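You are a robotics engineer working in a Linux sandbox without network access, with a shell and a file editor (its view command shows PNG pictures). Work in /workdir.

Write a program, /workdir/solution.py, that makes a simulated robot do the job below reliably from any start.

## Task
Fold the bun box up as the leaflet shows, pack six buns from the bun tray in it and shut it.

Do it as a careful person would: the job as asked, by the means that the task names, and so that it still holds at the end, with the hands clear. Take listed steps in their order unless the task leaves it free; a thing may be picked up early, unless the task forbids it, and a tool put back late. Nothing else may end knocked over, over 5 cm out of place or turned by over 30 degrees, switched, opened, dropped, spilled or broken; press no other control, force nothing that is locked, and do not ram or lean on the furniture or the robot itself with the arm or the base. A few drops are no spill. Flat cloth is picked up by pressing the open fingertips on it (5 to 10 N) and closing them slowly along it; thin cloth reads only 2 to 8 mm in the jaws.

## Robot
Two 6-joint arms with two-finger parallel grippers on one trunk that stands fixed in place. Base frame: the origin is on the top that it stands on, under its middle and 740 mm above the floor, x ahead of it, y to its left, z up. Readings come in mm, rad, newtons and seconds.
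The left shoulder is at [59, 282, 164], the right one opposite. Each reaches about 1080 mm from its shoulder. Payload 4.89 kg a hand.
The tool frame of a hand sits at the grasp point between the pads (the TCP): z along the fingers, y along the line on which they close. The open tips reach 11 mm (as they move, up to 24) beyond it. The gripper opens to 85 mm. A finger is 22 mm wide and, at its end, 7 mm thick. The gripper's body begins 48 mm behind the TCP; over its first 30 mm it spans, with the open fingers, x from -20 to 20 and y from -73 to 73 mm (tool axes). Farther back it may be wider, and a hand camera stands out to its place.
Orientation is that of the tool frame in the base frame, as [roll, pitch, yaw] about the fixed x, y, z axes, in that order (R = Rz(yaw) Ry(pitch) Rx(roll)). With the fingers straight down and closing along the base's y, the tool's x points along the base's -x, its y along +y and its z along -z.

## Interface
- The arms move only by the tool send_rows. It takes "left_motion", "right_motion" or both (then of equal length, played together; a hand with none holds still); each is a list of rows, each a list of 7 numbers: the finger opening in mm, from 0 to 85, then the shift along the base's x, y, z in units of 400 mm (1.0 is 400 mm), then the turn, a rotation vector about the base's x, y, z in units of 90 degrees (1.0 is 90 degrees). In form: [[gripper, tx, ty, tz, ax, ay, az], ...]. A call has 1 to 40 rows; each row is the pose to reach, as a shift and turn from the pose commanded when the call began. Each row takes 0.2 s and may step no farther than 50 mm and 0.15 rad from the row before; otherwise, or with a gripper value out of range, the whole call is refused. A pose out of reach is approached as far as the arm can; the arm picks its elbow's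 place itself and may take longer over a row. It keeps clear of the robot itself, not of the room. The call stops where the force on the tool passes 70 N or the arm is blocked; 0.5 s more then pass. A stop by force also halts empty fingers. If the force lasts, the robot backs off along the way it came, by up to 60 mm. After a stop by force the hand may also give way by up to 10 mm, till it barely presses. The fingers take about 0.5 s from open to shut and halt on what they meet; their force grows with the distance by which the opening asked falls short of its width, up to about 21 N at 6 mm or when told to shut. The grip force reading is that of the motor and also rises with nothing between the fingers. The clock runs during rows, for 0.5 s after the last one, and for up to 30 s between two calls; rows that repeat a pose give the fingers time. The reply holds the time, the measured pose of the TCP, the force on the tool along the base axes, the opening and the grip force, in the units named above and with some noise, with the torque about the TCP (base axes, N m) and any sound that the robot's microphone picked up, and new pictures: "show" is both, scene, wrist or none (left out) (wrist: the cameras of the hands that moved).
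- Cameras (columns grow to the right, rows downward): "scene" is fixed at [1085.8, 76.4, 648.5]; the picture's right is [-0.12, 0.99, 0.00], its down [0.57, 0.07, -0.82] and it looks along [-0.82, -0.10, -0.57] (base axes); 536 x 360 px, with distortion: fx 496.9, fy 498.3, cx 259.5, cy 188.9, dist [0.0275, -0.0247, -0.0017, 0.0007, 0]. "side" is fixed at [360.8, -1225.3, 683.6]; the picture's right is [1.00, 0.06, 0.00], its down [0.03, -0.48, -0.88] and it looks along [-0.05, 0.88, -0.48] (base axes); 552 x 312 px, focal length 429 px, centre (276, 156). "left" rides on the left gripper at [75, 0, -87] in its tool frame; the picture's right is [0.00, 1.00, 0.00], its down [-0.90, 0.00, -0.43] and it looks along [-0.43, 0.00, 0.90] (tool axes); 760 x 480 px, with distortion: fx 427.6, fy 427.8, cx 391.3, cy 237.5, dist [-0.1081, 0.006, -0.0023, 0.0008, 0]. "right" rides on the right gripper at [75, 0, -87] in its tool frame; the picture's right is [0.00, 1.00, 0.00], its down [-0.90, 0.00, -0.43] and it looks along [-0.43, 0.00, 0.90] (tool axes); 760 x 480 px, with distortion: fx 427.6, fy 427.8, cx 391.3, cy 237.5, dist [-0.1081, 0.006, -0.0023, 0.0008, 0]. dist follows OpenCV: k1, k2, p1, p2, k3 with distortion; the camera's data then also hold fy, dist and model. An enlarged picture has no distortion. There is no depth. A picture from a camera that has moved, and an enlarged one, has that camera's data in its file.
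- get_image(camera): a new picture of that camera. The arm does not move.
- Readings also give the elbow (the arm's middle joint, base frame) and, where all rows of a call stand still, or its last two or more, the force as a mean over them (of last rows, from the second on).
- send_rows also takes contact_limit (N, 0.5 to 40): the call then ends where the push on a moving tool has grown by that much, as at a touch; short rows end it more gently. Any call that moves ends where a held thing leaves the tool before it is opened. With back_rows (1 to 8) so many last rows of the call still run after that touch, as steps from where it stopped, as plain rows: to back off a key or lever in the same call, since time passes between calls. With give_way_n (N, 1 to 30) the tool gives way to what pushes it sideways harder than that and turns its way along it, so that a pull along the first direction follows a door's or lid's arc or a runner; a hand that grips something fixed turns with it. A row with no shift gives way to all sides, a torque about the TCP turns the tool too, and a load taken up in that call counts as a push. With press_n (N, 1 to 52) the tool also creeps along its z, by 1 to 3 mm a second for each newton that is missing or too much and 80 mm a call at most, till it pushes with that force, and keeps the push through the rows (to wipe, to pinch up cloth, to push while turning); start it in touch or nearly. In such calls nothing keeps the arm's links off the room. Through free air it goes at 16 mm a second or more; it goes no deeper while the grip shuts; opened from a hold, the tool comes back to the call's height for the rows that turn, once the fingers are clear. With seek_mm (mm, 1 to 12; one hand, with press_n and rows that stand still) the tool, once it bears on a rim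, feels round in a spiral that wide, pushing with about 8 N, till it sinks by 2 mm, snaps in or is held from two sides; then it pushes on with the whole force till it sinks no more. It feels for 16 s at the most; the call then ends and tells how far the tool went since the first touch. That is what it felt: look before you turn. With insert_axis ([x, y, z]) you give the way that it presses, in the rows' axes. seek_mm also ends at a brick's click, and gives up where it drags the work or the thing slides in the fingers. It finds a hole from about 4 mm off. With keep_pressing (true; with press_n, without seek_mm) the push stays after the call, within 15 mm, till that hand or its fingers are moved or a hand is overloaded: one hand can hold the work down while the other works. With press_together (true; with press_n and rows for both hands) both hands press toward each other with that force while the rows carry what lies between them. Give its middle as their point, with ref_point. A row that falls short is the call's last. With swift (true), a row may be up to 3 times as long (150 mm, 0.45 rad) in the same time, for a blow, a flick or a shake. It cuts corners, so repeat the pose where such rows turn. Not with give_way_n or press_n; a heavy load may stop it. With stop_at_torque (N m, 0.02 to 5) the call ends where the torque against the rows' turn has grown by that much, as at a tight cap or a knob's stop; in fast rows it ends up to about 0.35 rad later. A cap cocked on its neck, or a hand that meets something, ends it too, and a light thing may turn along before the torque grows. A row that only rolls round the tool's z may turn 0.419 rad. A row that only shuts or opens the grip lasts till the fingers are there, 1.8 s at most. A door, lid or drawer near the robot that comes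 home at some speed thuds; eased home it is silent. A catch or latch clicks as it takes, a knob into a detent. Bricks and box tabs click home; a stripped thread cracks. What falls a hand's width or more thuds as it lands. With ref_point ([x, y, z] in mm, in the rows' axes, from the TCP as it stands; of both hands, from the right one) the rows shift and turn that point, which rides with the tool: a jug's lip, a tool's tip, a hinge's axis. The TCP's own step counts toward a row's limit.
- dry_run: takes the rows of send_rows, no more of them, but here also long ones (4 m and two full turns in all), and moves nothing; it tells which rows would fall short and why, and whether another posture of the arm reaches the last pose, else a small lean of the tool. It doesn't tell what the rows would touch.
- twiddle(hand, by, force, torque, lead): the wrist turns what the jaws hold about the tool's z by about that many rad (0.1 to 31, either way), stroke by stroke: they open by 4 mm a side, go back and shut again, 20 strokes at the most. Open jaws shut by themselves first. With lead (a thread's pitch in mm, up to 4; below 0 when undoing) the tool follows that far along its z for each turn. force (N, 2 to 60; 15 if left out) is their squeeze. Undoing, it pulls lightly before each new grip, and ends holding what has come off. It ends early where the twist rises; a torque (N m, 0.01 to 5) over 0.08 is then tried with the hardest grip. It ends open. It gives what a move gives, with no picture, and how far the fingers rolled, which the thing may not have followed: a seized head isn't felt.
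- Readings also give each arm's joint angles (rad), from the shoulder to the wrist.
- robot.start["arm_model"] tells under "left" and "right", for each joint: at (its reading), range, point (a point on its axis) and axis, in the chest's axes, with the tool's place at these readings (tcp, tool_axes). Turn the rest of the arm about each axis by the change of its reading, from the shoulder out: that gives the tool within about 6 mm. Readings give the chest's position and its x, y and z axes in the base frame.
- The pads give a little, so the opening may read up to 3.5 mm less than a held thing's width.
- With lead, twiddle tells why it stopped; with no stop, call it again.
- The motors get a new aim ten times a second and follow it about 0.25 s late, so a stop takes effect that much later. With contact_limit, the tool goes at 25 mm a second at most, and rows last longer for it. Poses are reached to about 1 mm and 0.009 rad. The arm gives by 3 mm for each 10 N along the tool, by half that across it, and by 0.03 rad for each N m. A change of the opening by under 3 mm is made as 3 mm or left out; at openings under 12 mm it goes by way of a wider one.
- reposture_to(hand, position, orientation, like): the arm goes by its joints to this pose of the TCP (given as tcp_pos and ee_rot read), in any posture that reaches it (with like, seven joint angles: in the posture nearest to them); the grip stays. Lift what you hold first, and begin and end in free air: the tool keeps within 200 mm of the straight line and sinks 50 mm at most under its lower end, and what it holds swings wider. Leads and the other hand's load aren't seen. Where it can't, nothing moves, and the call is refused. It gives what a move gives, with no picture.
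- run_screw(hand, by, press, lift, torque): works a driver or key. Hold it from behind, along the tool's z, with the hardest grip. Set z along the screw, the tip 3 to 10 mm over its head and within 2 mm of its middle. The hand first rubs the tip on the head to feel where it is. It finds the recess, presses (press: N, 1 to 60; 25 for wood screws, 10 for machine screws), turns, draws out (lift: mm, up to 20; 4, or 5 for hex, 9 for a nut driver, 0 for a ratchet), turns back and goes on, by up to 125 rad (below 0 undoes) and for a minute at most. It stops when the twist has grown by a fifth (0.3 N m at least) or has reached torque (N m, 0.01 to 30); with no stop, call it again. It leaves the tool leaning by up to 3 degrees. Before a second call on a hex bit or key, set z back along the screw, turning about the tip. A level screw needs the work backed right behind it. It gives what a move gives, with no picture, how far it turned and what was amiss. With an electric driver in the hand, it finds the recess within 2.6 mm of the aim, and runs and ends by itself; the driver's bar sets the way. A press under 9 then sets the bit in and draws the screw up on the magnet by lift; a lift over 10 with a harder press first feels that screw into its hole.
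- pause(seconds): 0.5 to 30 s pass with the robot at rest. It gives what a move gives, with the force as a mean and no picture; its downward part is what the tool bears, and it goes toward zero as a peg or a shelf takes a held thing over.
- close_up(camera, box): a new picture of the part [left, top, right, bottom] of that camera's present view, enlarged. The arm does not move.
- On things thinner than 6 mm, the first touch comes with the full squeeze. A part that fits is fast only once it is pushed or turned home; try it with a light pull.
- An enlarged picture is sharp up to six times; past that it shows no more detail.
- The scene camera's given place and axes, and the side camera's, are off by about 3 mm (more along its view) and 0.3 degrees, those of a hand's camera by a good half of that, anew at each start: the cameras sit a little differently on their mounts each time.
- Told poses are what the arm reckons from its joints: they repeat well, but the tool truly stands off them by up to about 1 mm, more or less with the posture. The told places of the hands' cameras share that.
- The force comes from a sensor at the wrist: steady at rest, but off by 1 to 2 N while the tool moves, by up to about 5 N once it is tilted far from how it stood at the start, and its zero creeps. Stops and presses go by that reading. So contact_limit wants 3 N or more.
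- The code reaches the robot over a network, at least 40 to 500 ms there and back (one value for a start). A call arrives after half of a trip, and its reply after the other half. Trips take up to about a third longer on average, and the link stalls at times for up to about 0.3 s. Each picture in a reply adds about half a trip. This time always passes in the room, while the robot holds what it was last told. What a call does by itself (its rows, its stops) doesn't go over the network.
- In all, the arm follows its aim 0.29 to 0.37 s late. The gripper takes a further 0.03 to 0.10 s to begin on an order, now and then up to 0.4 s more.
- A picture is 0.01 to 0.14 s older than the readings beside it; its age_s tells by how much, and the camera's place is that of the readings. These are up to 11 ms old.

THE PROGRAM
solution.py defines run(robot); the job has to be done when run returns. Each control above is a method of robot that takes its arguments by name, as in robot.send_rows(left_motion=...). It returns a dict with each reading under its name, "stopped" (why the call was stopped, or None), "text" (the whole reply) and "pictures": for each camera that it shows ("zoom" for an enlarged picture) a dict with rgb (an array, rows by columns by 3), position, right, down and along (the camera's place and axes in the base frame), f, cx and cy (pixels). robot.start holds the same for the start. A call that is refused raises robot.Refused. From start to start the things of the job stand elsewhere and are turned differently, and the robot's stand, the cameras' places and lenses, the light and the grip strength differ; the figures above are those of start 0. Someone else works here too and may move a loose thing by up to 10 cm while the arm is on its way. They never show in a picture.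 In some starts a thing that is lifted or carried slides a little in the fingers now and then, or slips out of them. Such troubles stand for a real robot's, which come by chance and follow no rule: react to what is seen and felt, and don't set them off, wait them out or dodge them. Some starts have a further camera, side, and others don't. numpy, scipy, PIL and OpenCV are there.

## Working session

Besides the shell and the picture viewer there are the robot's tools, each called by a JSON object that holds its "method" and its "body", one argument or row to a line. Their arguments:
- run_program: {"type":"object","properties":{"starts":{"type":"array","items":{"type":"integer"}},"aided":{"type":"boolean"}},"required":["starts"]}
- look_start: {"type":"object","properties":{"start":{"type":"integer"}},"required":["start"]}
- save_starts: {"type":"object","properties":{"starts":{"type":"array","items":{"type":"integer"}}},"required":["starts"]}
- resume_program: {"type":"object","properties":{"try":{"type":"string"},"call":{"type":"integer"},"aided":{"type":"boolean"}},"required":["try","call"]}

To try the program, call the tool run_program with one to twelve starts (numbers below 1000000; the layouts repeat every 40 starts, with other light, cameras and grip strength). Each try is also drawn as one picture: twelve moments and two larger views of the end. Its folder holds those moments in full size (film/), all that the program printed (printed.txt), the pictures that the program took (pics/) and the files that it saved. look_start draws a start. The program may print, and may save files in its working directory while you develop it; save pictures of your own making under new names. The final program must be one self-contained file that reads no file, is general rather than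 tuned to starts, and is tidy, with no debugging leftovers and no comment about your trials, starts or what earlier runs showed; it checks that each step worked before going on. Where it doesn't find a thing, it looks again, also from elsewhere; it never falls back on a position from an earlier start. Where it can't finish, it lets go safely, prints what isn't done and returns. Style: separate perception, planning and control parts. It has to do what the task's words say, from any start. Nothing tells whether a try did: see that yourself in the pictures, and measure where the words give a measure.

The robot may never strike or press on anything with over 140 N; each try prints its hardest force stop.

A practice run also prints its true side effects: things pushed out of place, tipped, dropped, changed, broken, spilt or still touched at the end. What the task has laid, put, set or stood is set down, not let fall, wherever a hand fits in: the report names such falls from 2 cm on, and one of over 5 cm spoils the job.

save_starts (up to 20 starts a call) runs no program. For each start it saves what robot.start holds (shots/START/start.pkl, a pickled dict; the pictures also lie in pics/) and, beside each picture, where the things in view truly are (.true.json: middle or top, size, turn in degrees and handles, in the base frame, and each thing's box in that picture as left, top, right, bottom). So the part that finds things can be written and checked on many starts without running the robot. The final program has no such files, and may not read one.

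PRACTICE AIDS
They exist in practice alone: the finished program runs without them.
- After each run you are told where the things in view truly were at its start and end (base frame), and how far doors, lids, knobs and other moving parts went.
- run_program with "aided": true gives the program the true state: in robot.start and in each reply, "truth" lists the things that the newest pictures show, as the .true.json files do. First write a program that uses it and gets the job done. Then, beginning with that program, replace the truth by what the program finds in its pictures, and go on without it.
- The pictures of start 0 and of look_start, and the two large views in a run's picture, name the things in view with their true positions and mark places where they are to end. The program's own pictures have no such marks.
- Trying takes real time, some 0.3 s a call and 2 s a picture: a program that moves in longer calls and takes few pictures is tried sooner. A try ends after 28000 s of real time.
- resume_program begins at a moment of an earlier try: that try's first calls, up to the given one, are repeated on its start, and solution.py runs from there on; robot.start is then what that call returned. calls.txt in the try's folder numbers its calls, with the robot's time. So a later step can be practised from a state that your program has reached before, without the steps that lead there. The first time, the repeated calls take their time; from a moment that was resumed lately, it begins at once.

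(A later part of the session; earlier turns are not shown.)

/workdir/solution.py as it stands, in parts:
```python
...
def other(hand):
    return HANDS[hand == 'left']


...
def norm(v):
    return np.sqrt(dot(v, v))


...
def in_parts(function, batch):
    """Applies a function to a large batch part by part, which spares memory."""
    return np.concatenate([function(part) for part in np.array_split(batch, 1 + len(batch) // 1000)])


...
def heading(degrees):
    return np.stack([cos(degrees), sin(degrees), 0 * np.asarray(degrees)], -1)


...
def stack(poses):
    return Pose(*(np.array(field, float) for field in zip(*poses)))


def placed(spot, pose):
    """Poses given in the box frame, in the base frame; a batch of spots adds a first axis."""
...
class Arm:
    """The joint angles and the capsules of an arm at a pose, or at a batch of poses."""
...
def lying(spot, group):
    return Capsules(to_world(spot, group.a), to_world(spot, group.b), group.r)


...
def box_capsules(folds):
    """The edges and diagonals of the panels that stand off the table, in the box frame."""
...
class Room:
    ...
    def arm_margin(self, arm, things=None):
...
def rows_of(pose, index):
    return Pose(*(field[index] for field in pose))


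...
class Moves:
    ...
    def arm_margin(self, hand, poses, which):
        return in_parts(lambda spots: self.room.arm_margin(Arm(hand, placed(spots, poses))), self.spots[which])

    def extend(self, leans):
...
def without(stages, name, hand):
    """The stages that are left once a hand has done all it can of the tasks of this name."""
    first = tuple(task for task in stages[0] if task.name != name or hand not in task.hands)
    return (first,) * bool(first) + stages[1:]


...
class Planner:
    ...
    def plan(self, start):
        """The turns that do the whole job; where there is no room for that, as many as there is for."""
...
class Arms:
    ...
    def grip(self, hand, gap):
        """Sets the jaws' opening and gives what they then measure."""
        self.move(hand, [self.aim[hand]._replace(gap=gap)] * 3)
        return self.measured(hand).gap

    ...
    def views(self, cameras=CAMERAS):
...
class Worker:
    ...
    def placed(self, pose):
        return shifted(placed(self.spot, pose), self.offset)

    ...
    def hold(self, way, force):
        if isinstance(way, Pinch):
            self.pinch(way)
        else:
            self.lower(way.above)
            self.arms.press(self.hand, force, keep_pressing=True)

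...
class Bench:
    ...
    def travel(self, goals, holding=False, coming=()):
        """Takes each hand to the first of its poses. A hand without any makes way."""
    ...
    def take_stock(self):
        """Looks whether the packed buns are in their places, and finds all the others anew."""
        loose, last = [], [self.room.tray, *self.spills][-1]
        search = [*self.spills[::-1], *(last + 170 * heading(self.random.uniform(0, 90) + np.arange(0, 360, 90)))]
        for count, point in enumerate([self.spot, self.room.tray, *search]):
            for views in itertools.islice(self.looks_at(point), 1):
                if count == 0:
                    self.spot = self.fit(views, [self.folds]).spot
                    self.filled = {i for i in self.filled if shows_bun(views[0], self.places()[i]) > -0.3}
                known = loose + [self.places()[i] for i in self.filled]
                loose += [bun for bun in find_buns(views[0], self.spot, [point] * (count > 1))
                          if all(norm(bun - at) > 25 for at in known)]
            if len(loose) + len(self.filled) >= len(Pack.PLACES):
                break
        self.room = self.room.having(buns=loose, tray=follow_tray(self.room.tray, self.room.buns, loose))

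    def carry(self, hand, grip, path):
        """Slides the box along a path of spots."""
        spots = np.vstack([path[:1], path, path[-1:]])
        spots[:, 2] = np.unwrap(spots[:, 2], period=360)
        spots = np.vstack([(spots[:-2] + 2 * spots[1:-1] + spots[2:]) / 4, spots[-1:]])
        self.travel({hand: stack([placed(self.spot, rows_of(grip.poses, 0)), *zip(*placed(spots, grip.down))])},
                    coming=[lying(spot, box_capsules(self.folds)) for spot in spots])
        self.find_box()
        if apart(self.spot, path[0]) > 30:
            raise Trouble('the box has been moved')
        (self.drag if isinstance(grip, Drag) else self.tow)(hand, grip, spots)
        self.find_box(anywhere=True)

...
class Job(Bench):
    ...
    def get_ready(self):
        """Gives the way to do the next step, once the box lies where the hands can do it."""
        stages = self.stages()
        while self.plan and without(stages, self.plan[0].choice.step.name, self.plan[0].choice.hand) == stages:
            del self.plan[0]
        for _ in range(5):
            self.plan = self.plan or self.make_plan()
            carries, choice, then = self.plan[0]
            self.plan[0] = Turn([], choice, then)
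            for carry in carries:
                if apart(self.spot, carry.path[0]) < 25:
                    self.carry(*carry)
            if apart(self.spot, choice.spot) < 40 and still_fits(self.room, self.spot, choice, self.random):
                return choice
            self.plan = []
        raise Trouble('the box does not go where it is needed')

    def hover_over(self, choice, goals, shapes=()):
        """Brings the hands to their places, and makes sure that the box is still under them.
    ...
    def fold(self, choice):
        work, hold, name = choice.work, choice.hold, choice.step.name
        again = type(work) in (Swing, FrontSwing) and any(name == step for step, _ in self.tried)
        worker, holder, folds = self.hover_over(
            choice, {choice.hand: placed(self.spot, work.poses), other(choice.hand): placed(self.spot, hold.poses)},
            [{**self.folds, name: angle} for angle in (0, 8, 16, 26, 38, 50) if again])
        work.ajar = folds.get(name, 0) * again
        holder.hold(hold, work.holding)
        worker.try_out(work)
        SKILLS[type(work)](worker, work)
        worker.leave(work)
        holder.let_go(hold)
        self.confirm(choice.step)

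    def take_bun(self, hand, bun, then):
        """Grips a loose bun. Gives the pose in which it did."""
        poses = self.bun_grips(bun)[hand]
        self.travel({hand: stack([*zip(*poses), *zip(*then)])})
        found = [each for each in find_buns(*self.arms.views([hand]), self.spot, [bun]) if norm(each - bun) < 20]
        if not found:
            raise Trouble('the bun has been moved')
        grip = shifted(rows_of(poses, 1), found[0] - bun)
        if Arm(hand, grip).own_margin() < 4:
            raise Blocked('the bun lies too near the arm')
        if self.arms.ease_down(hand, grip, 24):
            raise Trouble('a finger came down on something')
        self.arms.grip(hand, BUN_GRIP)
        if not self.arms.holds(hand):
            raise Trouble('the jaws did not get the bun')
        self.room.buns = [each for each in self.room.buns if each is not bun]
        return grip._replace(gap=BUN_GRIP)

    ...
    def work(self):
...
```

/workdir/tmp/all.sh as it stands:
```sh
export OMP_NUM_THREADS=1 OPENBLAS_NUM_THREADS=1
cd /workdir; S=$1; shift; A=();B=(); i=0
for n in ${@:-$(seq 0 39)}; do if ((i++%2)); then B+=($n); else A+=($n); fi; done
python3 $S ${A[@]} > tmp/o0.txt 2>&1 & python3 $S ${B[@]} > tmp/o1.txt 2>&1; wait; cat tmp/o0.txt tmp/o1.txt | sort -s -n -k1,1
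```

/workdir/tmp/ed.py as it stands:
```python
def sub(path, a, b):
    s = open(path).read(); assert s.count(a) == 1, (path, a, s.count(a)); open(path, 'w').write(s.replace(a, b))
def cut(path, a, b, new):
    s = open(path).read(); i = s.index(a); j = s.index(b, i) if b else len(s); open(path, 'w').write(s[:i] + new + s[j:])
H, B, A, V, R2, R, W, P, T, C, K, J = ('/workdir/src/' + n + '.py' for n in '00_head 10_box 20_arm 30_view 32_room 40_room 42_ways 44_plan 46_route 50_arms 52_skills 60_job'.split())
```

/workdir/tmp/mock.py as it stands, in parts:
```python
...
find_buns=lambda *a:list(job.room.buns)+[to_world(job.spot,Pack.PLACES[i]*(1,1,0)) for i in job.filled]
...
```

```bash
cd /workdir && timeout 400 bash tmp/all.sh tmp/mock.py 9 16 | cut -c1-700; awk 'length>110{print FILENAME": "FNR": "length}' src/*.py; python3 -m pyflakes --version 2>/dev/null
```

```text
9 P L105 P >r(134,-131,51) rwL lwR rfeL >l(159,-131,46) rbeL >l(134,-156,91) lfeL >l(34,-206,16) lbeR >l(159,-106,46) frR >l(184,-206,31) rwiL >l(159,-231,36) lwiR >l(234,-256,76) flR >l(9,-206,76) baR >r(-166,-181,51) buR buR buR buR buR buR >r(-266,-206,-64) liR L105 | 288 calls 939s sim, 81s cpu ['leave/lift:l:-9,46', 'hover_over/travel:l:-9,46', 'hover_over/travel:r:-6,23']
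16 P L105 P rwL >l(18,-161,23) lwR >l(18,-186,23) lbeR rfeL >l(-107,-186,-22) lfeR >l(168,-236,58) rbeL >l(218,-211,73) frR >l(218,-236,78) flR >l(93,-211,78) lwiR >l(18,-211,113) rwiR >l(-7,-211,83) baR >r(-157,-186,53) buR buR buR buR buR buR >r(-282,-211,-67) liR L105 | 289 calls 933s sim, 97s cpu []
src/44_plan.py: 132: 111
src/60_job.py: 122: 114
src/60_job.py: 140: 112
src/60_job.py: 247: 111
src/60_job.py: 289: 116
src/60_job.py: 303: 113
```

```bash
cd /workdir/tmp && python3 - <<'E'
from ed import *
sub(P,"""        return in_parts(lambda spots: self.room.arm_margin(Arm(hand, placed(spots, poses))), self.spots[which])""",
"""        return in_parts(lambda spots: self.room.arm_margin(Arm(hand, placed(spots, poses))),
                        self.spots[which])""")
sub(J,"""        search = [*self.spills[::-1], *(last + 170 * heading(self.random.uniform(0, 90) + np.arange(0, 360, 90)))]
""","""        around = last + 170 * heading(self.random.uniform(0, 90) + np.arange(0, 360, 90))
""")
sub(J,"enumerate([self.spot, self.room.tray, *search])","enumerate([self.spot, self.room.tray, *self.spills[::-1], *around])")
sub(J,"""        self.travel({hand: stack([placed(self.spot, rows_of(grip.poses, 0)), *zip(*placed(spots, grip.down))])},
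                    coming=[lying(spot, box_capsules(self.folds)) for spot in spots])""",
"""        poses = stack([placed(self.spot, rows_of(grip.poses, 0)), *zip(*placed(spots, grip.down))])
        self.travel({hand: poses}, coming=[lying(spot, box_capsules(self.folds)) for spot in spots])""")
sub(J,"""        while self.plan and without(stages, self.plan[0].choice.step.name, self.plan[0].choice.hand) == stages:
            del self.plan[0]
""","""        self.plan = list(itertools.dropwhile(
            lambda each: without(stages, each.choice.step.name, each.choice.hand) == stages, self.plan))
""")
sub(J,"""        worker, holder, folds = self.hover_over(
            choice, {choice.hand: placed(self.spot, work.poses), other(choice.hand): placed(self.spot, hold.poses)},
            [{**self.folds, name: angle} for angle in (0, 8, 16, 26, 38, 50) if again])
""","""        goals = {choice.hand: placed(self.spot, work.poses), other(choice.hand): placed(self.spot, hold.poses)}
        worker, holder, folds = self.hover_over(
            choice, goals, [{**self.folds, name: angle} for angle in (0, 8, 16, 26, 38, 50) if again])
""")
sub(J,"""        goals = {choice.hand: placed(self.spot, work.poses), other(choice.hand): placed(self.spot, hold.poses)}
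""","""        goals = {choice.hand: placed(self.spot, work.poses),
                 other(choice.hand): placed(self.spot, hold.poses)}
""")
sub(J,"""        found = [each for each in find_buns(*self.arms.views([hand]), self.spot, [bun]) if norm(each - bun) < 20]
""","""        view, = self.arms.views([hand])
        found = [each for each in find_buns(view, self.spot, [bun]) if norm(each - bun) < 20]
""")
E
cd .. && awk 'length>110{print FILENAME": "FNR": "length}' src/*.py; timeout 400 bash tmp/all.sh tmp/mock.py 36 8 | cut -c1-500; ./mk src/*.py; wc solution.py; grep -n -i -E "truth|open\(|pickle|trial|start[0-9]" solution.py; python3 -c "import ast;ast.parse(open('solution.py').read())"; rm -rf tmp/src_bak_068; cp -r src tmp/src_bak_068
```

```text
8 P lwR rwL lfeR rbeL rfeL >l(426,-179,115) lbeR frL rwiL lwiR >l(426,-129,100) flL >l(426,-104,85) baR buL buL buL buL buL buR liL | 210 calls 696s sim, 45s cpu ['hover_over/travel:l:-6,48']
36 P rwL lwR rfeL lfeR rbeL >l(312,-34,97) lbeR frL lwiR >l(362,-34,102) rwiL >l(362,-59,107) flR baR >l(337,-59,102) buL buL buR buR buR buR >l(287,-59,92) liL ~15/10s | 224 calls 719s sim, 46s cpu []
  2531  14253 118529 solution.py
```

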